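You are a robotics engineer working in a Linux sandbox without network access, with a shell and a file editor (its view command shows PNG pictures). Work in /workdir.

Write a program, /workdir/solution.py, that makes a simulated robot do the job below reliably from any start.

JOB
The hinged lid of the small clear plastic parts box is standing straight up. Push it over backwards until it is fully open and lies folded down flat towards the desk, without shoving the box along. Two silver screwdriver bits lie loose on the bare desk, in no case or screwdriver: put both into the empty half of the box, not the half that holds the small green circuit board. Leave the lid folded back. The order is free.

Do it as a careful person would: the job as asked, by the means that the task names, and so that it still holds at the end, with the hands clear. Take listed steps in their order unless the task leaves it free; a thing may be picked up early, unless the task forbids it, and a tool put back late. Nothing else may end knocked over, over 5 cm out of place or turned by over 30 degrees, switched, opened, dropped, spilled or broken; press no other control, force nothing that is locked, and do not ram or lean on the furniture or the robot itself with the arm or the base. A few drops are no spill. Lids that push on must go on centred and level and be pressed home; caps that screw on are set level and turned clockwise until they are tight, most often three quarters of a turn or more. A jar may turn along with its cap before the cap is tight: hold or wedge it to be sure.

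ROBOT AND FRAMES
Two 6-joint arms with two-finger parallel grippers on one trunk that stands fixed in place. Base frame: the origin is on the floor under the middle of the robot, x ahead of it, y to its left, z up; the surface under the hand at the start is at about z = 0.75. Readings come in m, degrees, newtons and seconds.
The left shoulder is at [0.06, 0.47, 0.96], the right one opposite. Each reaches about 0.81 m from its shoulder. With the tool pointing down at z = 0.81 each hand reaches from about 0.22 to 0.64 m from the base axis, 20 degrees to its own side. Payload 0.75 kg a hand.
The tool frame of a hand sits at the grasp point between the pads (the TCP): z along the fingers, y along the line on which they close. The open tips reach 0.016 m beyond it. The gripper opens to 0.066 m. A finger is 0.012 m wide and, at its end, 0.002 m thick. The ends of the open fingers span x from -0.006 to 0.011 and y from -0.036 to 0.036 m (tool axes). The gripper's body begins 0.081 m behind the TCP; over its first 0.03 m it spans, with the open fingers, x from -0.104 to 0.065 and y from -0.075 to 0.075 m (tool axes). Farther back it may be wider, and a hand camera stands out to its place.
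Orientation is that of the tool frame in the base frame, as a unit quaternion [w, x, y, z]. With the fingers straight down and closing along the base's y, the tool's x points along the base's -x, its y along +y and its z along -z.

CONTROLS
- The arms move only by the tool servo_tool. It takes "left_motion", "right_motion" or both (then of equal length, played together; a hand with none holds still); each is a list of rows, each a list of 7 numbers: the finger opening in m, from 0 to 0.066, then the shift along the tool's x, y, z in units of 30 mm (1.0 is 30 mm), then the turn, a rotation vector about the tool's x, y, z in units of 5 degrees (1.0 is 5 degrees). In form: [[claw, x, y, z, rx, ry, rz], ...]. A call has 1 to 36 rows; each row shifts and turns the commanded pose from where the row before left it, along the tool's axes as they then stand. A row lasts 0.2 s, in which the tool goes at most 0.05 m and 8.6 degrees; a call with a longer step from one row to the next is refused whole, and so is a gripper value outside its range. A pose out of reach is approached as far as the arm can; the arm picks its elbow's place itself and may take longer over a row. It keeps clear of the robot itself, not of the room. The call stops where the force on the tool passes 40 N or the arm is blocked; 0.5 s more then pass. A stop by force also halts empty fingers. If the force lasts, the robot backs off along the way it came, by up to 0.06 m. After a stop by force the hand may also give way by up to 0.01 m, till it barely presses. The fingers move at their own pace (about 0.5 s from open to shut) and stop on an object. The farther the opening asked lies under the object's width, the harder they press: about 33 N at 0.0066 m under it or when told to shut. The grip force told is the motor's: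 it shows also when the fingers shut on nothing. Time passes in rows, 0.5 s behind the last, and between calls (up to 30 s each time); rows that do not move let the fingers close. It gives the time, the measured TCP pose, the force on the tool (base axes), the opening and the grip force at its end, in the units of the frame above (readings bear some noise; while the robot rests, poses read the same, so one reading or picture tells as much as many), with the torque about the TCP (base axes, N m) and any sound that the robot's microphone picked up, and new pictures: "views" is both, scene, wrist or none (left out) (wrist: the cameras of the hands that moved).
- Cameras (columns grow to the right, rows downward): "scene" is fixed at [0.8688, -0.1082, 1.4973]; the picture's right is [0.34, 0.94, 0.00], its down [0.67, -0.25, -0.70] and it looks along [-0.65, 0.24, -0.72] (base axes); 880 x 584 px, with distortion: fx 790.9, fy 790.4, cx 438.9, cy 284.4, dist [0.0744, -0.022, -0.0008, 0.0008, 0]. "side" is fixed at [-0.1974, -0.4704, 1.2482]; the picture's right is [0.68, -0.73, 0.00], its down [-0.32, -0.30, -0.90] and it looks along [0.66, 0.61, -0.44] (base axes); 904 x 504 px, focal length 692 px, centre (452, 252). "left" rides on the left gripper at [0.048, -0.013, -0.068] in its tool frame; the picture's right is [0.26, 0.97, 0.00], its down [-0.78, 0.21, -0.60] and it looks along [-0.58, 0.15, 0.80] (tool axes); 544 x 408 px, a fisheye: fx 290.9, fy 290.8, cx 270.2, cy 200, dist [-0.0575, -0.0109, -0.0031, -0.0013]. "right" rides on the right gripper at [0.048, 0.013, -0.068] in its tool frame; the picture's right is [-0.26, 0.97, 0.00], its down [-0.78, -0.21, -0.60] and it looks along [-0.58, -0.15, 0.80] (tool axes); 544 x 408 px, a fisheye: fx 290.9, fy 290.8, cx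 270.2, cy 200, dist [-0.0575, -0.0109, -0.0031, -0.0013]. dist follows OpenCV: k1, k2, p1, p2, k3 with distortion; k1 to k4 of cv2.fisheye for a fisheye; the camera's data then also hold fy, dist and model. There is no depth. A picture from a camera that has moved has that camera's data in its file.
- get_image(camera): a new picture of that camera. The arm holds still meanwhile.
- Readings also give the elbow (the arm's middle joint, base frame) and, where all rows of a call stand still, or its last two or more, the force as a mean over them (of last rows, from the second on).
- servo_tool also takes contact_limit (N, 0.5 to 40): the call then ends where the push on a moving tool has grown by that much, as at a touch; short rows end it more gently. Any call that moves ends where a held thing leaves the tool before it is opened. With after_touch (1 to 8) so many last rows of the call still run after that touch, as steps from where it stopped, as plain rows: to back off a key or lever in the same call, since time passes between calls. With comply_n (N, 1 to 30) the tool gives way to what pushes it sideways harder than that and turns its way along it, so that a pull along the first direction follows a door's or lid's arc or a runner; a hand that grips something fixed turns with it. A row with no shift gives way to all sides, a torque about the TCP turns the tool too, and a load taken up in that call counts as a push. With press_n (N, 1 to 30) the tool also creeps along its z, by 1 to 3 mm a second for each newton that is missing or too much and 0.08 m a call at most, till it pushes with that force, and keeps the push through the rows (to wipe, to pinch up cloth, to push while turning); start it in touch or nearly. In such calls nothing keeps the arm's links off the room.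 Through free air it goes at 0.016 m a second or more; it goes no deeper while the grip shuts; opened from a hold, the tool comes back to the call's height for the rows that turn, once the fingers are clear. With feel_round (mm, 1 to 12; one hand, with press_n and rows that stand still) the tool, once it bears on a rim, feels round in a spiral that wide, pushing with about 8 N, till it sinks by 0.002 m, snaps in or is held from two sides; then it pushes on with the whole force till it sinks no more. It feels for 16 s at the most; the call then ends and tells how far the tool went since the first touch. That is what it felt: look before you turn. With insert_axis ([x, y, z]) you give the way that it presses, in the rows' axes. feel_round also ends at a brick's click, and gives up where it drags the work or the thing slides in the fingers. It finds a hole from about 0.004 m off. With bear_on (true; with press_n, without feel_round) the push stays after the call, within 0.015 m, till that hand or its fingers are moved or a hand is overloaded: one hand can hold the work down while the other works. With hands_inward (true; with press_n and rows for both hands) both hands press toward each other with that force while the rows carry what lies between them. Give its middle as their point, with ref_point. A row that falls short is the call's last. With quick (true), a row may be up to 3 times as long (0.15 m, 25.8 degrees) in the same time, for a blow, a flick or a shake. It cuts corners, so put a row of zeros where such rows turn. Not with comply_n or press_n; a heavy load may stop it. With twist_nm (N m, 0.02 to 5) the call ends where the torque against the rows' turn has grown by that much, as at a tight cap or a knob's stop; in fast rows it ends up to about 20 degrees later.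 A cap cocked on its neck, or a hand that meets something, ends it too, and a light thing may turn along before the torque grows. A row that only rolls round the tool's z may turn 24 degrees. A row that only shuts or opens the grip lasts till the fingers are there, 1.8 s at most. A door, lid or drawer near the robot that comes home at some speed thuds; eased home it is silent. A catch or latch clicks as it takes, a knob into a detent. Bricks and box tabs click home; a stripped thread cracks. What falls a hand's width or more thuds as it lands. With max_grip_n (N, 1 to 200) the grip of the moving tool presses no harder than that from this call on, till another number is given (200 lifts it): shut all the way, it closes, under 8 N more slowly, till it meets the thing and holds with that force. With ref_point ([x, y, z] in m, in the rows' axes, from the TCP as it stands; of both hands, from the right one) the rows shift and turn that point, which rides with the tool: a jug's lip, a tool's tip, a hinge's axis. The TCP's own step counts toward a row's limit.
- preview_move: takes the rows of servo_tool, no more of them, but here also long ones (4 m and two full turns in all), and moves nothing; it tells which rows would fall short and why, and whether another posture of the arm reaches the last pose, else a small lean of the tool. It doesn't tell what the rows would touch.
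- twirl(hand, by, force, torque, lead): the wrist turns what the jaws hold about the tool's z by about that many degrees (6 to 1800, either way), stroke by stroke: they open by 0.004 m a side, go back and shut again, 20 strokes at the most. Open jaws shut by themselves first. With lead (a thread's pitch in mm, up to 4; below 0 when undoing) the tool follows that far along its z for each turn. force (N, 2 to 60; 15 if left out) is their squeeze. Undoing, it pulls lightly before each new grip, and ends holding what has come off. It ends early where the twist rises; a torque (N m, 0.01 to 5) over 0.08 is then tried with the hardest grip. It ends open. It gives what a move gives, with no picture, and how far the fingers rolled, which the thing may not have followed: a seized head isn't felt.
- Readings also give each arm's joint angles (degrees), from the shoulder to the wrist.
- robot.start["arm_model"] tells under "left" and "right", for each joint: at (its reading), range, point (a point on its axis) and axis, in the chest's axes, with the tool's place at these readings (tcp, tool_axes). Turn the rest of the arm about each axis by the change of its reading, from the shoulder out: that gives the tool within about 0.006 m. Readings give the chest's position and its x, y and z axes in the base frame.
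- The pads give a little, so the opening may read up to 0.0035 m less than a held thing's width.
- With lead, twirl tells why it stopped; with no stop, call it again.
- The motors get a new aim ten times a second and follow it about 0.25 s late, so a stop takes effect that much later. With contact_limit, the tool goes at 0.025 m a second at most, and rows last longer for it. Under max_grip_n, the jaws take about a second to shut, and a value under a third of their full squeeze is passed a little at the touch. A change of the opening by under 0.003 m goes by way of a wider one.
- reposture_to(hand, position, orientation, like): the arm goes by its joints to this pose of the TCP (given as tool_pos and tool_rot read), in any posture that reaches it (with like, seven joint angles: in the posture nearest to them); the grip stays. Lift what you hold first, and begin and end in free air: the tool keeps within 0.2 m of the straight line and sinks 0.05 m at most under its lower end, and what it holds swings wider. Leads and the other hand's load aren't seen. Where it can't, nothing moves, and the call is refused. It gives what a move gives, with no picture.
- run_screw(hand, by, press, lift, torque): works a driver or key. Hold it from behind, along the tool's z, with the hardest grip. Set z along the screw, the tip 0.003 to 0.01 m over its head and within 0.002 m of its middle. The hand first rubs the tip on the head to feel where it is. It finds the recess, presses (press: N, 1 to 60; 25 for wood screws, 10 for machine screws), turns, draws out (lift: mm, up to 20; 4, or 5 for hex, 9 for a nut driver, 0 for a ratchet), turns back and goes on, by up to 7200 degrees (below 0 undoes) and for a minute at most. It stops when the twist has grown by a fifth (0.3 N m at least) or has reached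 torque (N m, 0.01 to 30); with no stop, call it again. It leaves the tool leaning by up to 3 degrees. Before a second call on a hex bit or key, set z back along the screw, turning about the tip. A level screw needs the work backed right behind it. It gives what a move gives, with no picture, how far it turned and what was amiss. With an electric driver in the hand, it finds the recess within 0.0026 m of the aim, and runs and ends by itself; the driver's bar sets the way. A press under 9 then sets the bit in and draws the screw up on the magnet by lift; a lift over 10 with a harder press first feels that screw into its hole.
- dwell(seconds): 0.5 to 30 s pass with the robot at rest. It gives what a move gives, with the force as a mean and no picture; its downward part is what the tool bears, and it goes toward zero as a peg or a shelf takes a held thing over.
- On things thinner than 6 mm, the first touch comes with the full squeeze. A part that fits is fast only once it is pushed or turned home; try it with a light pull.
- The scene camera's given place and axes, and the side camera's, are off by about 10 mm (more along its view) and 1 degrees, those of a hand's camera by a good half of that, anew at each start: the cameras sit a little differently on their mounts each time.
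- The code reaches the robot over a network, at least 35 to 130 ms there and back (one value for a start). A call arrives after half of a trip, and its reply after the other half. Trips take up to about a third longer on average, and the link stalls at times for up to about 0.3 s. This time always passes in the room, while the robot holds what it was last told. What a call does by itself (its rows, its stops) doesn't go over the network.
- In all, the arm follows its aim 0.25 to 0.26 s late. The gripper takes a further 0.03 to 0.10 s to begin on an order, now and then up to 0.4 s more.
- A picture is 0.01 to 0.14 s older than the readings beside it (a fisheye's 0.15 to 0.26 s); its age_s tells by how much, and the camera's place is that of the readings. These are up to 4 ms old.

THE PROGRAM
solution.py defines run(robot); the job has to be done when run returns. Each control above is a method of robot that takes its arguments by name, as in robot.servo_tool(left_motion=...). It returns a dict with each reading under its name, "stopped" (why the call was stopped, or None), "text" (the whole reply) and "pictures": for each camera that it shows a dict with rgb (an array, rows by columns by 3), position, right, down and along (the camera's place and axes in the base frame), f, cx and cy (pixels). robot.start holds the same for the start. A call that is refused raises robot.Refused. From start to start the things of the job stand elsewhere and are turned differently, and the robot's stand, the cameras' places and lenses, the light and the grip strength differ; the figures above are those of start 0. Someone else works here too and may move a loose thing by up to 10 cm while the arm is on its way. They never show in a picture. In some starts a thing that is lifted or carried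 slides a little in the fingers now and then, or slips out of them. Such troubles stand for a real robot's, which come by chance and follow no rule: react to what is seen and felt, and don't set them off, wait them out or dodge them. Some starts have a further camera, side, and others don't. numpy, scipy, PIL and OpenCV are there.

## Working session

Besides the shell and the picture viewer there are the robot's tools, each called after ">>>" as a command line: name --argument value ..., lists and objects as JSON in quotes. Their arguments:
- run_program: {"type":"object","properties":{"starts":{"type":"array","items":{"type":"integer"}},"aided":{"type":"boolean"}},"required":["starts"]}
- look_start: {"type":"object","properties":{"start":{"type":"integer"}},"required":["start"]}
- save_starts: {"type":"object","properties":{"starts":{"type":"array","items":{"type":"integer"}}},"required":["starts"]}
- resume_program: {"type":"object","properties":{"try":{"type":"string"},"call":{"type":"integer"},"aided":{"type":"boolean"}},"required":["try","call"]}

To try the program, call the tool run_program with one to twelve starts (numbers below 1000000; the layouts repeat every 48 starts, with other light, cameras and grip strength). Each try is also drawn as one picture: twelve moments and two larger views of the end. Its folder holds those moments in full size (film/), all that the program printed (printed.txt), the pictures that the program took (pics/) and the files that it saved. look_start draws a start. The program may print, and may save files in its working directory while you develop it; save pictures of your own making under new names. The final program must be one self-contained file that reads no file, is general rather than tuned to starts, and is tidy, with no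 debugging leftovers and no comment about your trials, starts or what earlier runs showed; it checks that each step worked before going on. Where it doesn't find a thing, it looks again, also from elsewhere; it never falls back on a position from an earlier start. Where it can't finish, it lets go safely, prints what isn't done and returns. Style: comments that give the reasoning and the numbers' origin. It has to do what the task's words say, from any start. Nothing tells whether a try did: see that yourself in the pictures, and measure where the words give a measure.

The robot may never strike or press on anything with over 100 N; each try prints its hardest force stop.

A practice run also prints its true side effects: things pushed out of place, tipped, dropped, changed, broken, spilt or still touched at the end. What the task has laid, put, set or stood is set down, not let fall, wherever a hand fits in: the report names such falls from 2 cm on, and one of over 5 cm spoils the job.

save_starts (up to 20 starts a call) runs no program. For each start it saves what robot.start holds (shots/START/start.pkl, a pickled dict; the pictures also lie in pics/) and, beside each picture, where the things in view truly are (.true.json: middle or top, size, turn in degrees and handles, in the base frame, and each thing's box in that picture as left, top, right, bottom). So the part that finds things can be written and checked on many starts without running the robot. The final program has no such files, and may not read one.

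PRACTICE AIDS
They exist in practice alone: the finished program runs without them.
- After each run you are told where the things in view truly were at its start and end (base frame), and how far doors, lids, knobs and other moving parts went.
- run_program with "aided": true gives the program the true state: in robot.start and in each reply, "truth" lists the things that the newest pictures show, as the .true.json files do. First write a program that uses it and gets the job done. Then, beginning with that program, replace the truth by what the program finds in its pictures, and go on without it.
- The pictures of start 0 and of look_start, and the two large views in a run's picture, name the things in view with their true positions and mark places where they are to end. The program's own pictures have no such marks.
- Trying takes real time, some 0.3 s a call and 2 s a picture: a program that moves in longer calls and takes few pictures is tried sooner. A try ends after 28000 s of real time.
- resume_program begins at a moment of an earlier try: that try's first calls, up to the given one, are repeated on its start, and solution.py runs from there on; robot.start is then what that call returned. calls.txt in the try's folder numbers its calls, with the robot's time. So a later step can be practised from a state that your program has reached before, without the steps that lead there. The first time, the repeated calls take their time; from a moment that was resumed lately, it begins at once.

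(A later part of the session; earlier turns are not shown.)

>>> run_program --starts '[7,1,29,37,25,2]' --aided true

```text
start 7: the program ran to its end; ended at 435 s after 292 calls; force stops 1, the hardest at 40 N; side effects: none; picture: runs/009_start7/film.png
truly, at the start (base frame, m): clear parts box lid middle [0.31, -0.054, 0.811], turned to 94.0 degrees (shut 0.0, open 170.0); 1.8 mm flat bit middle [0.299, -0.177, 0.752], turned -60.0 degrees; clear parts box top [0.334, -0.099, 0.752], turned -7.0 degrees; 1.8 mm cross bit middle [0.506, 0.254, 0.752], turned 174.0 degrees; clear parts box middle [0.304, -0.095, 0.761], turned -7.0 degrees; spare motor board middle [0.274, -0.09, 0.755], turned 83.0 degrees; soldering station middle [0.335, -0.3, 0.796], turned 90.0 degrees; temperature dial middle [0.403, -0.28, 0.775], turned to -0.0 degrees (shut -60.0, open 60.0); rear right second propeller blade middle [0.263, 0.214, 0.8], turned to -0.0 degrees (shut 0.0, open 360.0); soldering station power button middle [0.395, -0.331, 0.783], slid to -0.0 (shut 0.0, open 0.002); rear right first propeller blade middle [0.289, 0.248, 0.8], turned to 0.0 degrees (shut 0.0, open 360.0); rear right motor middle [0.262, 0.247, 0.794], turned to 0.0 degrees (shut 0.0, open 360.0); front right second propeller blade middle [0.396, 0.232, 0.821], turned to -0.0 degrees (shut 0.0, open 360.0); soldering iron middle [0.528, -0.223, 0.787], turned -90.0 degrees; soldering iron stand middle [0.521, -0.222, 0.777], turned -90.0 degrees; tool roll pocket flap middle [0.327, 0.091, 0.758], turned to -0.0 degrees (shut 150.0, open 0.0)
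truly, at the end (base frame, m): clear parts box lid middle [0.317, -0.019, 0.78], turned to 170.0 degrees (shut 0.0, open 170.0); 1.8 mm flat bit middle [0.329, -0.106, 0.754], turned 174.0 degrees; clear parts box top [0.337, -0.099, 0.752], turned -7.0 degrees; 1.8 mm cross bit middle [0.291, -0.025, 0.752], turned -173.0 degrees; front left second propeller blade middle [0.359, 0.41, 0.821], turned to 0.0 degrees (shut 0.0, open 360.0); front left first propeller blade middle [0.36, 0.419, 0.819], turned to 0.0 degrees (shut 0.0, open 360.0); front left motor middle [0.371, 0.438, 0.814], turned to -0.0 degrees (shut 0.0, open 360.0); soldering station middle [0.335, -0.3, 0.796], turned 90.0 degrees; front right first propeller blade middle [0.413, 0.27, 0.821], turned to -0.0 degrees (shut 0.0, open 360.0); front right motor middle [0.388, 0.262, 0.815], turned to 0.0 degrees (shut 0.0, open 360.0); camera drone middle [0.337, 0.345, 0.789], turned -87.0 degrees; front left drone arm middle [0.367, 0.424, 0.8], turned to 0.0 degrees (shut 0.0, open 100.0); soldering station plug middle [0.372, -0.51, 0.835], turned -180.0 degrees; front right drone arm middle [0.382, 0.276, 0.801], turned to 0.0 degrees (shut 0.0, open 100.0); drone camera middle [0.401, 0.354, 0.791], turned to 0.0 degrees (shut 0.0, open -85.0); rear left first propeller blade middle [0.252, 0.402, 0.799], turned to 0.0 degrees (shut 0.0, open 360.0)
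truly, parts that move: clear parts box lid turns from 0 (shut) to 170 (open) degrees: 94 at the start, 94 to 170 on the way, 170 at the end; temperature dial turns from -60 (shut) to 60 (open) degrees: -0 at the start, -0 to -0 on the way, -0 at the end; rear right second propeller blade turns from 0 (shut) to 360 (open) degrees: -0 at the start, -0 to -0 on the way, -0 at the end; soldering station power button slides from 0 (shut) to 2 (open) mm: -0 at the start, -0 to -0 on the way, -0 at the end; rear right first propeller blade turns from 0 (shut) to 360 (open) degrees: 0 at the start, 0 to 0 on the way, 0 at the end; rear right motor turns from 0 (shut) to 360 (open) degrees: 0 at the start, 0 to 0 on the way, 0 at the end; front right second propeller blade turns from 0 (shut) to 360 (open) degrees: -0 at the start, -0 to -0 on the way, -0 at the end; tool roll pocket flap turns from 150 (shut) to 0 (open) degrees: -0 at the start, -0 to -0 on the way, -0 at the end
the fingers missed the bit; looking again
the right arm stopped: stopped in row 1 (right hand): the force on the tool passed its limit at 40 N (the readings are from after the stop); the commanded pose is now the measured one; looking again
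the bit is no longer where it was; looking again
the left arm stopped: stopped in row 20 (left hand): the held thing left the tool; the commanded pose is now the measured one; looking again
the hand doesn't fit over the bit; looking again

start 1: the program ran to its end; ended at 342 s after 224 calls; force stops 1, the hardest at 40 N; side effects: none; picture: runs/009_start1/film.png
truly, at the start (base frame, m): clear parts box lid middle [0.393, -0.148, 0.811], turned to 94.8 degrees (shut 0.0, open 170.0); 1.8 mm flat bit middle [0.349, -0.177, 0.752], turned -60.0 degrees; clear parts box top [0.362, -0.108, 0.752], turned -178.0 degrees; 1.8 mm cross bit middle [0.556, 0.254, 0.752], turned 174.0 degrees; soldering station middle [0.385, -0.3, 0.796], turned 90.0 degrees; temperature dial middle [0.453, -0.28, 0.775], turned to -0.0 degrees (shut -60.0, open 60.0); soldering station power button middle [0.445, -0.331, 0.783], slid to -0.0 (shut 0.0, open 0.002); soldering iron middle [0.578, -0.223, 0.787], turned -90.0 degrees; soldering iron stand middle [0.571, -0.222, 0.777], turned -90.0 degrees; clear parts box middle [0.392, -0.107, 0.761], turned -178.0 degrees; brass wool pot middle [0.562, -0.34, 0.767], turned -90.0 degrees; soldering station plug middle [0.422, -0.51, 0.835], turned -180.0 degrees; spare motor board middle [0.423, -0.107, 0.755], turned -88.0 degrees; soldering station cord middle [0.403, -0.44, 0.762]; fume fan plug middle [0.518, -0.51, 0.835], turned 180.0 degrees; soldering iron lead middle [0.598, -0.189, 0.755]
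truly, at the end (base frame, m): clear parts box lid middle [0.392, -0.185, 0.78], turned to 170.0 degrees (shut 0.0, open 170.0); 1.8 mm flat bit middle [0.357, -0.1, 0.754], turned 0.0 degrees; clear parts box top [0.361, -0.109, 0.752], turned -179.0 degrees; 1.8 mm cross bit middle [0.368, -0.12, 0.754], turned 5.0 degrees; front left second propeller blade middle [0.409, 0.41, 0.821], turned to 0.0 degrees (shut 0.0, open 360.0); front left first propeller blade middle [0.41, 0.419, 0.819], turned to 0.0 degrees (shut 0.0, open 360.0); rear left first propeller blade middle [0.302, 0.402, 0.799], turned to 0.0 degrees (shut 0.0, open 360.0); chipped propeller blade middle [0.283, 0.398, 0.8], turned to -0.0 degrees (shut 0.0, open 360.0); soldering station middle [0.385, -0.3, 0.796], turned 90.0 degrees; front left motor middle [0.421, 0.438, 0.814], turned to -0.0 degrees (shut 0.0, open 360.0); camera drone middle [0.387, 0.345, 0.789], turned -87.0 degrees; rear left motor middle [0.292, 0.427, 0.793], turned to 0.0 degrees (shut 0.0, open 360.0); rear left drone arm middle [0.307, 0.409, 0.784], turned to 0.0 degrees (shut 0.0, open 100.0); front left drone arm middle [0.417, 0.424, 0.8], turned to 0.0 degrees (shut 0.0, open 100.0); rear right first propeller blade middle [0.339, 0.248, 0.8], turned to 0.0 degrees (shut 0.0, open 360.0); 6 mm nut driver bit middle [0.3, 0.357, 0.767], turned -89.0 degrees
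truly, parts that move: clear parts box lid turns from 0 (shut) to 170 (open) degrees: 94.8 at the start, 60.1 to 170 on the way, 170 at the end; temperature dial turns from -60 (shut) to 60 (open) degrees: -0 at the start, -0 to -0 on the way, -0 at the end; soldering station power button slides from 0 (shut) to 2 (open) mm: -0 at the start, -0 to -0 on the way, -0 at the end; rear right second propeller blade turns from 0 (shut) to 360 (open) degrees: -0 at the start, -0 to -0 on the way, -0 at the end; rear right first propeller blade turns from 0 (shut) to 360 (open) degrees: 0 at the start, 0 to 0 on the way, 0 at the end; rear right motor turns from 0 (shut) to 360 (open) degrees: 0 at the start, 0 to 0 on the way, 0 at the end; tool roll pocket flap turns from 150 (shut) to 0 (open) degrees: -0 at the start, -0 to -0 on the way, -0 at the end; front right second propeller blade turns from 0 (shut) to 360 (open) degrees: -0 at the start, -0 to -0 on the way, -0 at the end
the right arm stopped: stopped in row 3 (right hand): the force on the tool passed its limit at 40 N (the readings are from after the stop); the commanded pose is now the measured one; looking again
the box doesn't show in the same place twice; looking again

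start 29: the program ran to its end; ended at 535 s after 383 calls; force stops 0; side effects: none; picture: runs/009_start29/film.png
truly, at the start (base frame, m): clear parts box lid middle [0.478, -0.071, 0.811], turned to 94.8 degrees (shut 0.0, open 170.0); 1.8 mm flat bit middle [0.399, -0.227, 0.752], turned -60.0 degrees; clear parts box top [0.507, -0.113, 0.752], turned 0.0 degrees; 1.8 mm cross bit middle [0.606, 0.204, 0.752], turned 174.0 degrees; rear right second propeller blade middle [0.363, 0.164, 0.8], turned to -0.0 degrees (shut 0.0, open 360.0); rear right first propeller blade middle [0.389, 0.198, 0.8], turned to 0.0 degrees (shut 0.0, open 360.0); rear right motor middle [0.362, 0.197, 0.794], turned to 0.0 degrees (shut 0.0, open 360.0); rear right drone arm middle [0.373, 0.219, 0.785], turned to 0.0 degrees (shut 0.0, open 100.0); front right second propeller blade middle [0.496, 0.182, 0.821], turned to -0.0 degrees (shut 0.0, open 360.0); spare motor board middle [0.446, -0.111, 0.755], turned 90.0 degrees; front right motor middle [0.488, 0.212, 0.815], turned to 0.0 degrees (shut 0.0, open 360.0); battery door middle [0.391, 0.157, 0.76], turned to -0.0 degrees (shut 75.0, open 0.0); clear parts box middle [0.477, -0.112, 0.761], turned 0.0 degrees; front right first propeller blade middle [0.513, 0.22, 0.821], turned to -0.0 degrees (shut 0.0, open 360.0); front right drone arm middle [0.482, 0.226, 0.801], turned to 0.0 degrees (shut 0.0, open 100.0); pry tool middle [0.461, 0.112, 0.771], turned -90.0 degrees
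truly, at the end (base frame, m): clear parts box lid middle [0.478, -0.035, 0.78], turned to 170.0 degrees (shut 0.0, open 170.0); 1.8 mm flat bit middle [0.507, -0.119, 0.754], turned 2.0 degrees; clear parts box top [0.508, -0.111, 0.752], turned 0.0 degrees; 1.8 mm cross bit middle [0.606, 0.204, 0.752], turned 174.0 degrees; chipped propeller blade middle [0.333, 0.348, 0.8], turned to -0.0 degrees (shut 0.0, open 360.0); rear left first propeller blade middle [0.353, 0.352, 0.799], turned to 0.0 degrees (shut 0.0, open 360.0); rear left motor middle [0.342, 0.377, 0.793], turned to 0.0 degrees (shut 0.0, open 360.0); front left second propeller blade middle [0.459, 0.359, 0.821], turned to 0.0 degrees (shut 0.0, open 360.0); rear left drone arm middle [0.357, 0.359, 0.784], turned to 0.0 degrees (shut 0.0, open 100.0); front left first propeller blade middle [0.46, 0.369, 0.819], turned to 0.0 degrees (shut 0.0, open 360.0); soldering station middle [0.435, -0.35, 0.796], turned 90.0 degrees; front left motor middle [0.471, 0.388, 0.814], turned to -0.0 degrees (shut 0.0, open 360.0); 4.8 mm nut driver bit middle [0.352, 0.325, 0.767], turned -89.0 degrees; 5 mm nut driver bit middle [0.351, 0.316, 0.767], turned -89.0 degrees; 6 mm nut driver bit middle [0.35, 0.307, 0.767], turned -89.0 degrees; front left drone arm middle [0.467, 0.374, 0.8], turned to 0.0 degrees (shut 0.0, open 100.0)
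truly, parts that move: clear parts box lid turns from 0 (shut) to 170 (open) degrees: 94.8 at the start, 94.8 to 170 on the way, 170 at the end; rear right second propeller blade turns from 0 (shut) to 360 (open) degrees: -0 at the start, -0 to -0 on the way, -0 at the end; rear right first propeller blade turns from 0 (shut) to 360 (open) degrees: 0 at the start, 0 to 0 on the way, 0 at the end; rear right motor turns from 0 (shut) to 360 (open) degrees: 0 at the start, 0 to 0 on the way, 0 at the end; rear right drone arm turns from 0 (shut) to 100 (open) degrees: 0 at the start, 0 to 0 on the way, 0 at the end; front right second propeller blade turns from 0 (shut) to 360 (open) degrees: -0 at the start, -0 to -0 on the way, -0 at the end; front right motor turns from 0 (shut) to 360 (open) degrees: 0 at the start, 0 to 0 on the way, 0 at the end; battery door turns from 75 (shut) to 0 (open) degrees: -0 at the start, -0 to -0 on the way, -0 at the end

start 37: the program ran to its end; ended at 515 s after 344 calls; force stops 1, the hardest at 40 N; side effects: none; picture: runs/009_start37/film.png
truly, at the start (base frame, m): clear parts box lid middle [0.374, -0.194, 0.811], turned to 94.8 degrees (shut 0.0, open 170.0); 1.8 mm flat bit middle [0.299, -0.227, 0.752], turned -60.0 degrees; clear parts box top [0.347, -0.151, 0.752], turned 176.0 degrees; 1.8 mm cross bit middle [0.506, 0.204, 0.752], turned 174.0 degrees; soldering station middle [0.335, -0.35, 0.796], turned 90.0 degrees; soldering station power button middle [0.395, -0.381, 0.783], slid to -0.0 (shut 0.0, open 0.002); front right second propeller blade middle [0.396, 0.182, 0.821], turned to -0.0 degrees (shut 0.0, open 360.0); temperature dial middle [0.403, -0.33, 0.775], turned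 to -0.0 degrees (shut -60.0, open 60.0); pry tool middle [0.361, 0.112, 0.771], turned -90.0 degrees; tool roll pocket flap middle [0.327, 0.041, 0.758], turned to -0.0 degrees (shut 150.0, open 0.0); rear right second propeller blade middle [0.263, 0.164, 0.8], turned to -0.0 degrees (shut 0.0, open 360.0); front right motor middle [0.388, 0.212, 0.815], turned to 0.0 degrees (shut 0.0, open 360.0); soldering station plug middle [0.372, -0.56, 0.835], turned -180.0 degrees; small bit case middle [0.408, 0.07, 0.757], turned -61.0 degrees; front right first propeller blade middle [0.413, 0.22, 0.821], turned to -0.0 degrees (shut 0.0, open 360.0); 3.2 mm hex bit middle [0.443, 0.054, 0.765], turned -61.0 degrees
truly, at the end (base frame, m): clear parts box lid middle [0.369, -0.248, 0.793], turned to 148.2 degrees (shut 0.0, open 170.0); 1.8 mm flat bit middle [0.506, -0.051, 0.752], turned 178.0 degrees; clear parts box top [0.334, -0.179, 0.752], turned -176.0 degrees; 1.8 mm cross bit middle [0.506, 0.204, 0.752], turned 174.0 degrees; front left second propeller blade middle [0.359, 0.36, 0.821], turned to 0.0 degrees (shut 0.0, open 360.0); front left first propeller blade middle [0.36, 0.369, 0.819], turned to 0.0 degrees (shut 0.0, open 360.0); front left motor middle [0.371, 0.388, 0.814], turned to -0.0 degrees (shut 0.0, open 360.0); front left drone arm middle [0.367, 0.374, 0.8], turned to 0.0 degrees (shut 0.0, open 100.0); soldering station middle [0.335, -0.35, 0.796], turned 90.0 degrees; rear left first propeller blade middle [0.252, 0.352, 0.799], turned to 0.0 degrees (shut 0.0, open 360.0); chipped propeller blade middle [0.233, 0.348, 0.8], turned to -0.0 degrees (shut 0.0, open 360.0); camera drone middle [0.337, 0.295, 0.789], turned -87.0 degrees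; rear left motor middle [0.242, 0.377, 0.793], turned to 0.0 degrees (shut 0.0, open 360.0); drone camera middle [0.401, 0.304, 0.791], turned to 0.0 degrees (shut 0.0, open -85.0); soldering station power button middle [0.395, -0.381, 0.783], slid to -0.0 (shut 0.0, open 0.002); rear left drone arm middle [0.257, 0.359, 0.784], turned to 0.0 degrees (shut 0.0, open 100.0)
truly, parts that move: clear parts box lid turns from 0 (shut) to 170 (open) degrees: 94.8 at the start, 58.9 to 170 on the way, 148.2 at the end; soldering station power button slides from 0 (shut) to 2 (open) mm: -0 at the start, -0 to -0 on the way, -0 at the end; front right second propeller blade turns from 0 (shut) to 360 (open) degrees: -0 at the start, -0 to -0 on the way, -0 at the end; temperature dial turns from -60 (shut) to 60 (open) degrees: -0 at the start, -0 to -0 on the way, -0 at the end; tool roll pocket flap turns from 150 (shut) to 0 (open) degrees: -0 at the start, -0 to -0 on the way, -0 at the end; rear right second propeller blade turns from 0 (shut) to 360 (open) degrees: -0 at the start, -0 to -0 on the way, -0 at the end; front right motor turns from 0 (shut) to 360 (open) degrees: 0 at the start, 0 to 0 on the way, 0 at the end; front right first propeller blade turns from 0 (shut) to 360 (open) degrees: -0 at the start, -0 to -0 on the way, -0 at the end
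the bit is no longer where it was; looking again
the right arm stopped: stopped in row 1 (right hand): the force on the tool passed its limit at 40 N (the readings are from after the stop); the commanded pose is now the measured one; looking again
the fingers missed the bit; looking again
the fingers missed the bit; looking again
the fingers missed the bit; looking again

start 25: the program ran to its end; ended at 201 s after 137 calls; force stops 1, the hardest at 40 N; side effects: none; picture: runs/009_start25/film.png
truly, at the start (base frame, m): clear parts box lid middle [0.456, -0.028, 0.811], turned to 94.8 degrees (shut 0.0, open 170.0); 1.8 mm flat bit middle [0.299, -0.127, 0.752], turned -60.0 degrees; clear parts box top [0.415, -0.058, 0.752], turned -89.0 degrees; 1.8 mm cross bit middle [0.506, 0.304, 0.752], turned 174.0 degrees; tool roll pocket flap middle [0.327, 0.141, 0.758], turned to -0.0 degrees (shut 150.0, open 0.0); pry tool middle [0.361, 0.212, 0.771], turned -90.0 degrees; front right second propeller blade middle [0.396, 0.282, 0.821], turned to -0.0 degrees (shut 0.0, open 360.0); rear right second propeller blade middle [0.263, 0.264, 0.8], turned to -0.0 degrees (shut 0.0, open 360.0); small bit case middle [0.408, 0.17, 0.757], turned -61.0 degrees; 3.2 mm hex bit middle [0.443, 0.154, 0.765], turned -61.0 degrees; 3.1 mm star bit middle [0.442, 0.176, 0.765], turned -61.0 degrees; 3.2 mm star bit middle [0.445, 0.17, 0.765], turned -61.0 degrees; 2.7 mm hex bit middle [0.439, 0.182, 0.765], turned -61.0 degrees; 3.7 mm flat bit middle [0.449, 0.164, 0.765], turned -61.0 degrees; 3.9 mm flat bit middle [0.452, 0.159, 0.765], turned -61.0 degrees; 4 mm cross bit middle [0.455, 0.153, 0.765], turned -61.0 degrees
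truly, at the end (base frame, m): clear parts box lid middle [0.491, -0.026, 0.78], turned to 170.0 degrees (shut 0.0, open 170.0); 1.8 mm flat bit middle [0.409, -0.057, 0.754], turned 101.0 degrees; clear parts box top [0.416, -0.057, 0.752], turned -89.0 degrees; 1.8 mm cross bit middle [0.419, -0.068, 0.754], turned -84.0 degrees; screw of the front right second propeller blade middle [0.395, 0.308, 0.822], turned -90.0 degrees; soldering station plug middle [0.372, -0.46, 0.835], turned -180.0 degrees; front right motor middle [0.388, 0.312, 0.815], turned to 0.0 degrees (shut 0.0, open 360.0); front right first propeller blade middle [0.413, 0.32, 0.821], turned to -0.0 degrees (shut 0.0, open 360.0); front left second propeller blade middle [0.359, 0.46, 0.821], turned to 0.0 degrees (shut 0.0, open 360.0); front right second propeller blade middle [0.396, 0.282, 0.821], turned to -0.0 degrees (shut 0.0, open 360.0); front right drone arm middle [0.382, 0.326, 0.801], turned to 0.0 degrees (shut 0.0, open 100.0); front left first propeller blade middle [0.36, 0.469, 0.819], turned to 0.0 degrees (shut 0.0, open 360.0); rear right first propeller blade middle [0.289, 0.298, 0.8], turned to 0.0 degrees (shut 0.0, open 360.0); camera drone middle [0.337, 0.395, 0.789], turned -87.0 degrees; drone camera middle [0.401, 0.404, 0.791], turned to 0.0 degrees (shut 0.0, open -85.0); rear right drone arm middle [0.273, 0.319, 0.785], turned to 0.0 degrees (shut 0.0, open 100.0)
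truly, parts that move: clear parts box lid turns from 0 (shut) to 170 (open) degrees: 94.8 at the start, 94.8 to 170 on the way, 170 at the end; tool roll pocket flap turns from 150 (shut) to 0 (open) degrees: -0 at the start, -0 to -0 on the way, -0 at the end; front right second propeller blade turns from 0 (shut) to 360 (open) degrees: -0 at the start, -0 to -0 on the way, -0 at the end; rear right second propeller blade turns from 0 (shut) to 360 (open) degrees: -0 at the start, -0 to -0 on the way, -0 at the end; soldering station power button slides from 0 (shut) to 2 (open) mm: -0 at the start, -0 to -0 on the way, -0 at the end; temperature dial turns from -60 (shut) to 60 (open) degrees: -0 at the start, -0 to -0 on the way, -0 at the end; rear right first propeller blade turns from 0 (shut) to 360 (open) degrees: 0 at the start, 0 to 0 on the way, 0 at the end; rear right motor turns from 0 (shut) to 360 (open) degrees: 0 at the start, 0 to 0 on the way, 0 at the end
the right arm stopped: stopped in row 5 (right hand): the force on the tool passed its limit at 40 N (the readings are from after the stop); the commanded pose is now the measured one; looking again

start 2: the program ran to its end; ended at 208 s after 130 calls; force stops 0; side effects: none; picture: runs/009_start2/film.png
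truly, at the start (base frame, m): clear parts box lid middle [0.348, -0.087, 0.811], turned to 94.8 degrees (shut 0.0, open 170.0); 1.8 mm flat bit middle [0.299, -0.177, 0.752], turned -60.0 degrees; clear parts box top [0.304, -0.06, 0.752], turned -158.0 degrees; 1.8 mm cross bit middle [0.506, 0.254, 0.752], turned 174.0 degrees; front right second propeller blade middle [0.396, 0.232, 0.821], turned to -0.0 degrees (shut 0.0, open 360.0); pry tool middle [0.361, 0.162, 0.771], turned -90.0 degrees; rear right second propeller blade middle [0.263, 0.214, 0.8], turned to -0.0 degrees (shut 0.0, open 360.0); tool roll pocket flap middle [0.327, 0.091, 0.758], turned to -0.0 degrees (shut 150.0, open 0.0); front right motor middle [0.388, 0.262, 0.815], turned to 0.0 degrees (shut 0.0, open 360.0); small bit case middle [0.408, 0.12, 0.757], turned -61.0 degrees; rear right first propeller blade middle [0.289, 0.248, 0.8], turned to 0.0 degrees (shut 0.0, open 360.0); front right first propeller blade middle [0.413, 0.27, 0.821], turned to -0.0 degrees (shut 0.0, open 360.0); 3.2 mm hex bit middle [0.443, 0.104, 0.765], turned -61.0 degrees; 2.7 mm hex bit middle [0.439, 0.132, 0.765], turned -61.0 degrees; 3.1 mm star bit middle [0.442, 0.126, 0.765], turned -61.0 degrees; 3.2 mm star bit middle [0.445, 0.12, 0.765], turned -61.0 degrees
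truly, at the end (base frame, m): clear parts box lid middle [0.361, -0.12, 0.78], turned to 170.0 degrees (shut 0.0, open 170.0); 1.8 mm flat bit middle [0.488, -0.068, 0.752], turned 138.0 degrees; clear parts box top [0.304, -0.061, 0.752], turned -157.0 degrees; 1.8 mm cross bit middle [0.304, -0.077, 0.754], turned -155.0 degrees; front left second propeller blade middle [0.359, 0.409, 0.821], turned to 0.0 degrees (shut 0.0, open 360.0); front left first propeller blade middle [0.36, 0.419, 0.819], turned to 0.0 degrees (shut 0.0, open 360.0); front left motor middle [0.371, 0.438, 0.814], turned to -0.0 degrees (shut 0.0, open 360.0); front left drone arm middle [0.367, 0.424, 0.8], turned to 0.0 degrees (shut 0.0, open 100.0); soldering station middle [0.335, -0.3, 0.796], turned 90.0 degrees; camera drone middle [0.337, 0.344, 0.789], turned -87.0 degrees; front right first propeller blade middle [0.413, 0.27, 0.821], turned to -0.0 degrees (shut 0.0, open 360.0); front right motor middle [0.388, 0.262, 0.815], turned to 0.0 degrees (shut 0.0, open 360.0); rear left first propeller blade middle [0.253, 0.402, 0.799], turned to 0.0 degrees (shut 0.0, open 360.0); drone camera middle [0.401, 0.354, 0.791], turned to 0.0 degrees (shut 0.0, open -85.0); soldering station plug middle [0.372, -0.51, 0.835], turned 180.0 degrees; front right drone arm middle [0.382, 0.276, 0.801], turned to 0.0 degrees (shut 0.0, open 100.0)
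truly, parts that move: clear parts box lid turns from 0 (shut) to 170 (open) degrees: 94.8 at the start, 62.2 to 170 on the way, 170 at the end; front right second propeller blade turns from 0 (shut) to 360 (open) degrees: -0 at the start, -0 to -0 on the way, -0 at the end; rear right second propeller blade turns from 0 (shut) to 360 (open) degrees: -0 at the start, -0 to -0 on the way, -0 at the end; tool roll pocket flap turns from 150 (shut) to 0 (open) degrees: -0 at the start, -0 to -0 on the way, -0 at the end; front right motor turns from 0 (shut) to 360 (open) degrees: 0 at the start, 0 to 0 on the way, 0 at the end; rear right first propeller blade turns from 0 (shut) to 360 (open) degrees: 0 at the start, 0 to 0 on the way, 0 at the end; front right first propeller blade turns from 0 (shut) to 360 (open) degrees: -0 at the start, -0 to -0 on the way, -0 at the end; soldering station power button slides from 0 (shut) to 2 (open) mm: -0 at the start, -0 to -0 on the way, -0 at the end
```

```bash
cd /workdir; ls; ls runs | tail -20; wc -l src/*.py
```

```text
__pycache__
cam.py
crops.py
err.py
fr.py
fr2.py
g.py
lay.py
lib0.py
pics
runs
shots
solution.py
src
start0
summ.py
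tmp
004_start5
005_start5
006_start5
006_start6
006_start7
007_start13
007_start18
007_start25
007_start26
007_start29
007_start7
008_start13
008_start7
009_start1
009_start2
009_start25
009_start29
009_start37
009_start7
   65 src/dev.py
  256 src/p1_motion.py
  116 src/p2_view.py
  157 src/p3_find.py
  144 src/p4_plan.py
  257 src/p5_job.py
  995 total
```

```bash
cd /workdir; cat src/p1_motion.py src/p2_view.py
```

```text
import cv2
import numpy as np
from scipy.optimize import least_squares
from scipy.spatial.transform import Rotation

DESK = 0.75                                  # height of the desk top, from the task
UP = np.array([0.0, 0.0, 1.0])
FINGERS_DOWN = np.diag([-1.0, 1.0, -1.0])    # tool axes with the fingers straight down
TIP = np.array([0.003, 0.0, 0.016])          # middle of the fingers' ends, tool frame
WRIST = np.array([0.0, 0.0, -0.2])           # wrist centre, tool frame (arm model)
REACH = 0.59                                 # upper arm + forearm is 0.606; the elbow stays a little bent
OPEN = 0.066
TRAVEL = 0.885                               # tip height that clears the upright lid (0.85) and the clutter


class Trouble(Exception):
    """A step did not work out; the caller backs off, looks again and retries."""


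def unit(angle):
    """Level unit vector at a heading in degrees."""
    return np.array([np.cos(np.radians(angle)), np.sin(np.radians(angle)), 0.0])


def heading(vector):
    return np.degrees(np.arctan2(vector[1], vector[0]))


def wrap(angle):
    return (angle + 180.0) % 360.0 - 180.0


def at_height(point, z):
    return np.array([point[0], point[1], z])


def apart(a, b):
    """Distance of two points, seen from above."""
    return float(np.hypot(a[0] - b[0], a[1] - b[1]))


def attitude(yaw, lean=(0.0, 0.0)):
    """Tool axes: the hand camera faces heading `yaw`, the fingers lean by the level vector `lean` (degrees)."""
    tilt = Rotation.from_rotvec([lean[1], -lean[0], 0.0], degrees=True)
    return (tilt * Rotation.from_euler("z", yaw, degrees=True)).as_matrix() @ FINGERS_DOWN


def yaw_and_lean(axes):
    """The inverse of attitude()."""
    level = axes[:2, 2]
    size = np.linalg.norm(level)
    lean = level / max(size, 1e-9) * np.degrees(np.arctan2(size, -axes[2, 2]))
    upright = attitude(0.0, lean) @ FINGERS_DOWN
    return heading(-(upright.T @ axes)[:, 0]), lean


class Arm:
    """One arm: its readings, its kinematics, and moves that make up for the joints' friction."""

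    JOINTS = [0, 1, 3, 4, 5, 6]              # the third of the seven readings is a fixed dummy

    def __init__(self, robot, side):
        self.robot, self.side = robot, side
        model = robot.start["arm_model"][side]
        chest = np.array(robot.start["chest position"])
        self.zero = np.array(model["at"])[self.JOINTS]
        self.limits = np.array(model["range"])[self.JOINTS]
        self.pivots = np.array(model["point"])[self.JOINTS] + chest
        spins = np.array(model["axis"])[self.JOINTS]
        self.spins = spins / np.linalg.norm(spins, axis=1, keepdims=True)
        self.zero_tcp = np.array(model["tcp"]) + chest
        self.zero_axes = Rotation.from_matrix(np.array(model["tool_axes"]).T).as_matrix()
        self.shoulder = self.pivots[1]
        self.slack = np.zeros(6)             # command minus reading, per joint, in degrees
        self.opening = OPEN
        self.mount = None                    # the hand camera's offset from its given place, once measured
        self.tilt = np.zeros(3)              # the hand's true attitude against the read one, seen along the arm
        self.joints = self.zero
        self.read(robot.start)

    def read(self, reply):
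        w, x, y, z = reply[self.side + "_tool_rot"]
        self.axes = Rotation.from_quat([x, y, z, w]).as_matrix()
        self.tcp = np.array(reply[self.side + "_tool_pos"])
        self.tip = self.tcp + self.axes @ TIP
        self.joints = self.inverse(self.tip, self.axes, np.array(reply[self.side + "_joint angles"])[self.JOINTS])
        self.width = reply[self.side + "_gripper_width"]
        self.force = np.array(reply[self.side + "_force"])

    def forward(self, joints):
        """TCP, tool axes and Jacobian at these joint angles."""
        turn, shift, lines = np.eye(3), np.zeros(3), []
        for pivot, spin, angle in zip(self.pivots, self.spins, np.radians(joints - self.zero)):
            lines.append((turn @ pivot + shift, turn @ spin))
            step = cv2.Rodrigues(spin * angle)[0]
            turn, shift = turn @ step, turn @ (pivot - step @ pivot) + shift
        tcp = turn @ self.zero_tcp + shift
        points, spins = np.array(lines).transpose(1, 0, 2)
        return tcp, turn @ self.zero_axes, np.hstack([np.cross(spins, tcp - points), spins]).T

    def inverse(self, tip, axes, joints):
        """Joint angles for a pose, by Newton steps from a posture close by."""
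        for _ in range(12):
            tcp, now, jacobian = self.forward(joints)
            miss = np.r_[tip - axes @ TIP - tcp, cv2.Rodrigues(axes @ now.T)[0].ravel()]
            if np.abs(miss).max() < 2e-5:
                break
            joints = joints + np.clip(np.degrees(np.linalg.lstsq(jacobian, miss, rcond=1e-3)[0]), -15, 15)
        return joints

    def bearing(self, point):
        return heading(point - self.shoulder)

    def stretch(self, tip, axes):
        return np.linalg.norm(tip + axes @ (WRIST - TIP) - self.shoulder)

    def lean_to_reach(self, tip, lean=(0.0, 0.0)):
        """Adds as much outward lean as it takes to bring the wrist within reach."""
        outward, lean = unit(self.bearing(tip))[:2], np.array(lean, float)
        while self.stretch(tip, attitude(0.0, lean)) > REACH and np.linalg.norm(lean) < 70:
            lean += 0.25 * outward
        return lean

    def joints_allow(self, tip, lean):
        """Whether the joints before the roll stay 4 degrees inside their ranges at this pose."""
        joints = self.inverse(tip, attitude(self.bearing(tip), lean), np.r_[self.joints[:5], 0.0])[:5]
        return bool(np.all((joints > self.limits[:5, 0] + 4) & (joints < self.limits[:5, 1] - 4)))

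    def dead_band(self, joints):
        """How far each joint trails its command while it turns down / up (degrees, measured in free air).

        The shoulder's friction grows with its load, so with the hand's distance: over 2 cm at the fingers.
        """
        distance = apart(self.forward(joints)[0], self.shoulder)
        return (np.array([-0.2, -3.4 * distance, -0.1, 0.0, -0.45, -0.2]),
                np.array([0.15, 0.35, 0.65, 0.0, 0.0, 0.25]))

    def line(self, tips, yaw, lean, step):
        """Poses along straight lines through the points; the roll goes the way round that its joint allows."""
        yaw0, lean0 = yaw_and_lean(self.axes)
        corners = np.vstack([self.tip, tips])
        lengths = np.r_[0.0, np.cumsum(np.linalg.norm(np.diff(corners, axis=0), axis=1) + 1e-9)]
        bearing0, bearing1 = self.bearing(corners[0]), self.bearing(corners[-1])
        roll0, roll1 = wrap(yaw0 - bearing0), wrap(yaw - bearing1)
        turn = max(abs(roll1 - roll0 + bearing1 - bearing0), np.linalg.norm(lean - lean0))
        count = int(max(1, np.ceil(lengths[-1] / step), np.ceil(turn / 6.0)))
        poses = []
        for share in np.arange(1, count + 1) / count:
            point = np.array([np.interp(share * lengths[-1], lengths, axis) for axis in corners.T])
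            poses.append((point, attitude(self.bearing(point) + roll0 + share * (roll1 - roll0),
                                          self.lean_to_reach(point, lean0 + share * (lean - lean0)))))
        return poses

    def follow(self, poses):
        """Takes the tip through the poses. A joint that turns round gets its dead band added at once."""
        joints, slack = self.joints, self.slack
        commands, sense, anchor = [joints + slack], np.zeros(6), joints
        for tip, axes in poses:
            target = self.inverse(tip, axes, joints)
            # A joint counts as under way once it is to go 0.15 degrees: about a millimetre at the fingers.
            moved = np.abs(target - anchor) > 0.15
            sense = np.where(moved, np.sign(target - anchor), sense)
            anchor = np.where(moved, target, anchor)
            low, high = self.dead_band(target)
            slack = np.where(sense > 0, high, np.where(sense < 0, low, slack))
            if len(commands) == 1:
                commands.append(joints + slack)
            joints = target
            commands.append(joints + slack)
        before = self.joints
        self.play(self.rows(commands))
        # A joint that did turn is at the edge of its band; one that stuck has taken up part of it.
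        low, high = self.dead_band(self.joints)
        turned = (np.abs(self.joints - before) > 0.3) & (sense != 0)
        self.slack = np.where(turned, slack, np.clip(commands[-1] - self.joints, low, high))

    def lower(self, z):
        """Goes on from a descent in steps of 2 mm: to the height z, or till the fingers bear on something.

        Friction alone makes the hand trail and shows as force, so a touch is when both grow (2 N a millimetre).
        """
        top, sliding, sunk = self.tip[2], max(self.force[2], 4.0), 0.0
        while self.tip[2] > z + 0.0005:
            depth = np.clip(self.tip[2] - z, 0.001, 0.002)
            command = self.joints + self.slack
            deeper = self.inverse(self.tip - depth * UP, self.axes, self.joints) + self.slack
            self.play(self.rows([command, deeper]))
            self.slack, sunk = deeper - self.joints, sunk + depth
            behind = sunk - (top - self.tip[2])
            if behind > 0.007 or behind > 0.0015 and self.force[2] > sliding + 3.0:
                break

    def relax(self):
        """Puts each command in the middle of its dead band: the hand stays where it is, and presses on nothing."""
        middle = np.mean(self.dead_band(self.joints), axis=0)
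        self.play(self.rows([self.joints + self.slack, self.joints + middle]))
        self.slack = middle

    def rows(self, commands):
        """servo_tool rows (units of 30 mm and 5 degrees) through these joint commands."""
        rows = []
        for start, end in zip(commands, commands[1:]):
            (tcp0, axes0, _), (tcp1, axes1, _) = self.forward(start), self.forward(end)
            turn = Rotation.from_matrix(axes0.T @ axes1).as_rotvec()
            parts = int(max(np.linalg.norm(tcp1 - tcp0) / 0.048, np.degrees(np.linalg.norm(turn)) / 8.4)) + 1
            for part in range(parts):
                axes = axes0 @ Rotation.from_rotvec(turn * part / parts).as_matrix()
                row = np.r_[self.opening, axes.T @ (tcp1 - tcp0) / 0.03 / parts, np.degrees(turn) / 5.0 / parts]
                rows.append(row.tolist())
        return rows

    def play(self, rows):
        rows = rows + [[self.opening, 0, 0, 0, 0, 0, 0]]     # the arm is 0.25 s late: let it settle
        for first in range(0, len(rows), 36):
            reply = self.robot.servo_tool(**{self.side + "_motion": rows[first:first + 36]})
            self.read(reply)
            if reply["stopped"]:
                self.slack = np.zeros(6)     # after a stop the command is put where the tool is
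                raise Trouble(f"the {self.side} arm stopped: {reply['stopped']}")

    def move(self, tip, yaw=None, lean=None, step=0.025, via=()):
        """Takes the tip along straight lines, `step` metres a row."""
        yaw_now, lean_now = yaw_and_lean(self.axes)
        self.follow(self.line([*via, tip], yaw_now if yaw is None else yaw,
                              lean_now if lean is None else np.array(lean, float), step))

    def rise(self, z=TRAVEL):
        if self.tip[2] < z - 0.012:
            self.move(at_height(self.tip, z), via=[self.tip + 0.01 * UP], step=0.012)

    def travel(self, tip, yaw, lean=(0.0, 0.0), opening=OPEN):
        """Up out of the clutter first; the fingers change their opening only on the way across."""
        self.rise()
        self.opening = 0.0 if self.holds() else opening
        self.move(tip, yaw, lean)

    def grip(self, opening):
        self.opening = opening
        self.play([[opening, 0, 0, 0, 0, 0, 0]])

    def overhang(self, pose):
        """How much lower than their middle the tilted fingertips reach."""
        return 0.005 * abs(attitude(pose.yaw, pose.lean)[2, 0]) + 0.002 * abs(attitude(pose.yaw, pose.lean)[2, 1])

    def holds(self):
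        """Shut on a 4 mm bit the fingers read over 3 mm, shut on nothing under 0.5 mm."""
        return self.opening == 0.0 and 0.0015 < self.width < 0.008

    def park(self):
        """High up on its own side, out of the other arm's way."""
        spot = np.array([0.33, np.sign(self.shoulder[1]) * 0.36, 0.98])
        if np.linalg.norm(self.tip - spot) > 0.03:
            self.travel(spot, 0.0)

    def picture(self):
        return self.robot.get_image(camera=self.side)["pictures"][self.side]
from p1_motion import *
import copy
# ---8<---

BENCH_MIDDLE, BENCH_HALF = np.array([0.47, 0.0, DESK]), (0.32, 0.6)      # all of the desk that a hand can get to

# Outline of a fingertip as the hand camera sees it: outer edge, near corner, far corner, inner edge (tool frame).
FINGER_OUTLINE = np.array([[0.0155, 0.009, -0.009], [0.008, 0.0, 0.016], [-0.002, 0.0, 0.016],
                           [-0.0115, 0.0025, -0.009]])


def grid(centre, half, step, z, yaw=0.0):
    """Level grid of points; its rows follow one another along heading `yaw`, its columns to the left of that."""
    along, across = (np.arange(-round(size / step), round(size / step) + 1) * step for size in half)
    return at_height(centre, z) + along[:, None, None] * unit(yaw) + across[None, :, None] * unit(yaw + 90)


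def colours(rgb):
    """Four layers: how much greyer than the desk a pixel is, how much greener, whether it is bare wood, how bright.

    Ratios of the channels don't change with light and shade, and taking them against the desk's own removes
    the camera's colour cast. In log(red / blue), steel is 0.15 to 0.3 greyer than the wood.
    """
    red, green, blue = np.log(rgb + 6.0).transpose(2, 0, 1)
    warm, yellow = red - blue, green - blue
    clipped = rgb > 250
    brown = (warm > 0.15) & (yellow > 0.35 * warm) & (yellow < 0.95 * warm) & (green > np.log(70)) & ~clipped[..., 0]
    desk_warm, desk_yellow = (np.median(warm[brown]), np.median(yellow[brown])) if brown.sum() > 500 else (0.45, 0.27)
    less_warm, less_yellow = desk_warm - warm, desk_yellow - yellow
    # Under the lamp red clips first: then green against blue tells (0.6 as strongly); after green, only white does.
    grey = np.where(clipped[..., 0], np.minimum(less_warm, less_yellow / 0.6), less_warm)
    grey[clipped[..., 1] & ~clipped[..., 2]] = 0.0
    greenness = np.where(clipped[..., 0], 0.0, less_warm - less_yellow)
    grey, greenness = (cv2.GaussianBlur(layer, (0, 0), 0.7) for layer in (grey, greenness))
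    wood = (np.abs(grey) < 0.15) & (np.abs(greenness) < 0.1) & (green > np.log(45))
    return np.dstack([grey, greenness, wood, rgb.mean(axis=2)]).astype(np.float32)


class View:
    """A picture with its camera: maps between points in the base frame and pixels."""

    def __init__(self, picture, shift=(0.0, 0.0, 0.0)):
        self.rgb = np.asarray(picture["rgb"], np.float32)
        self.place = np.array(picture["position"]) + shift
        self.axes = Rotation.from_matrix([picture["right"], picture["down"], picture["along"]]).as_matrix()
        self.focal = np.array([picture["f"], picture.get("fy", picture["f"])])
        self.centre = np.array([picture["cx"], picture["cy"]])
        self.fisheye = picture.get("model") == "fisheye"
        self.dist = np.r_[picture.get("dist", []), np.zeros(5)]
        self.layers = colours(self.rgb)

    def pixels(self, points):
        """Where points show. Those far off the lens's axis, where its formula folds over, go off the picture."""
        x, y, z = np.moveaxis((np.asarray(points) - self.place) @ self.axes.T, -1, 0)
        radius = np.hypot(x, y) + 1e-9
        angle, d = np.arctan2(radius, z), self.dist
        if self.fisheye:
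            bent = angle * np.polyval([d[3], d[2], d[1], d[0], 1.0], angle ** 2)
            flat, seen = np.stack([x, y], -1) * (bent / radius)[..., None], angle < 1.0
        else:
            x, y = x / z, y / z
            r2 = x * x + y * y
            gain = np.polyval([d[4], d[1], d[0], 1.0], r2)
            flat = np.stack([x * gain + 2 * d[2] * x * y + d[3] * (r2 + 2 * x * x),
                             y * gain + 2 * d[3] * x * y + d[2] * (r2 + 2 * y * y)], -1)
            seen = angle < 0.9
        return np.where(seen[..., None], flat * self.focal + self.centre, -100.0)

    def sample(self, points, image=None):
        """The layers' (or another image's) values at a grid of points; zero where the picture doesn't show them."""
        where = self.pixels(points).astype(np.float32)
        return cv2.remap(self.layers if image is None else image, where[..., 0], where[..., 1], cv2.INTER_LINEAR)

    def field(self, z):
        """A 1 mm grid over the part of the desk that this camera shows sharply enough."""
        if not self.fisheye:
            return grid(BENCH_MIDDLE, BENCH_HALF, 0.001, z)
        height = self.place[2] - z
        return grid(self.place + 0.8 * height * self.axes[2], (0.85 * height + 0.02,) * 2, 0.001, z)

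    def turned(self, pivot, turn):
        """The same picture, its camera turned about a point."""
        view = copy.copy(self)
        view.place, view.axes = pivot + turn.apply(self.place - pivot), turn.apply(self.axes)
        return view

    def at_level(self, point, z):
        """Where the line of sight to a point crosses the height z."""
        return self.place + (point - self.place) * (z - self.place[2]) / (point[2] - self.place[2])


def finger_shift(pictures, tcp, axes):
    """How far the hand camera sits from its given place (tool frame), found from the open fingertips.

    The camera's mount is off by some 5 mm, more than a bit is wide. The fingers stay put in its pictures
    while the desk passes behind them, so in the brightest value of each pixel they alone are dark.
    """
    view = View(pictures[-1])
    bright = np.log(np.max([np.mean(picture["rgb"], axis=2) for picture in pictures], axis=0) + 20.0)
    apexes, found = [], []
    for side in (-1.0, 1.0):
        outline = tcp + (FINGER_OUTLINE + [0.0, OPEN / 2, 0.0]) * [1.0, side, 1.0] @ axes.T
        corners = view.pixels(outline)
        wedge = np.zeros((101, 101), np.uint8)
        cv2.fillPoly(wedge, [np.round((corners - corners[1] + 50) * 16).astype(np.int32)], 1, shift=4)
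        rim = cv2.morphologyEx(wedge, cv2.MORPH_GRADIENT, cv2.getStructuringElement(cv2.MORPH_ELLIPSE, (7, 7)))
        rim = rim * (np.hypot(*np.mgrid[-50:51, -50:51]) < 30)
        inside, outside = rim * wedge, rim * (1 - wedge)
        contrast = cv2.filter2D(bright, -1, outside / outside.sum() - inside / inside.sum())
        rows, columns = np.indices(contrast.shape)
        contrast[np.hypot(columns - corners[1, 0], rows - corners[1, 1]) > 55] = -1.0
        apexes.append(outline[1])
        found.append(np.unravel_index(contrast.argmax(), contrast.shape)[::-1])
    fit = least_squares(lambda shift: (view.pixels(apexes - axes @ shift) - found).ravel(), np.zeros(3), x_scale=1e-3)
    # The mount is off by 6 mm or so along each axis; four times that, or a poor fit, means the tips weren't seen.
    return fit.x if np.abs(fit.x).max() < 0.025 and np.abs(fit.fun).max() < 4.0 else None
```

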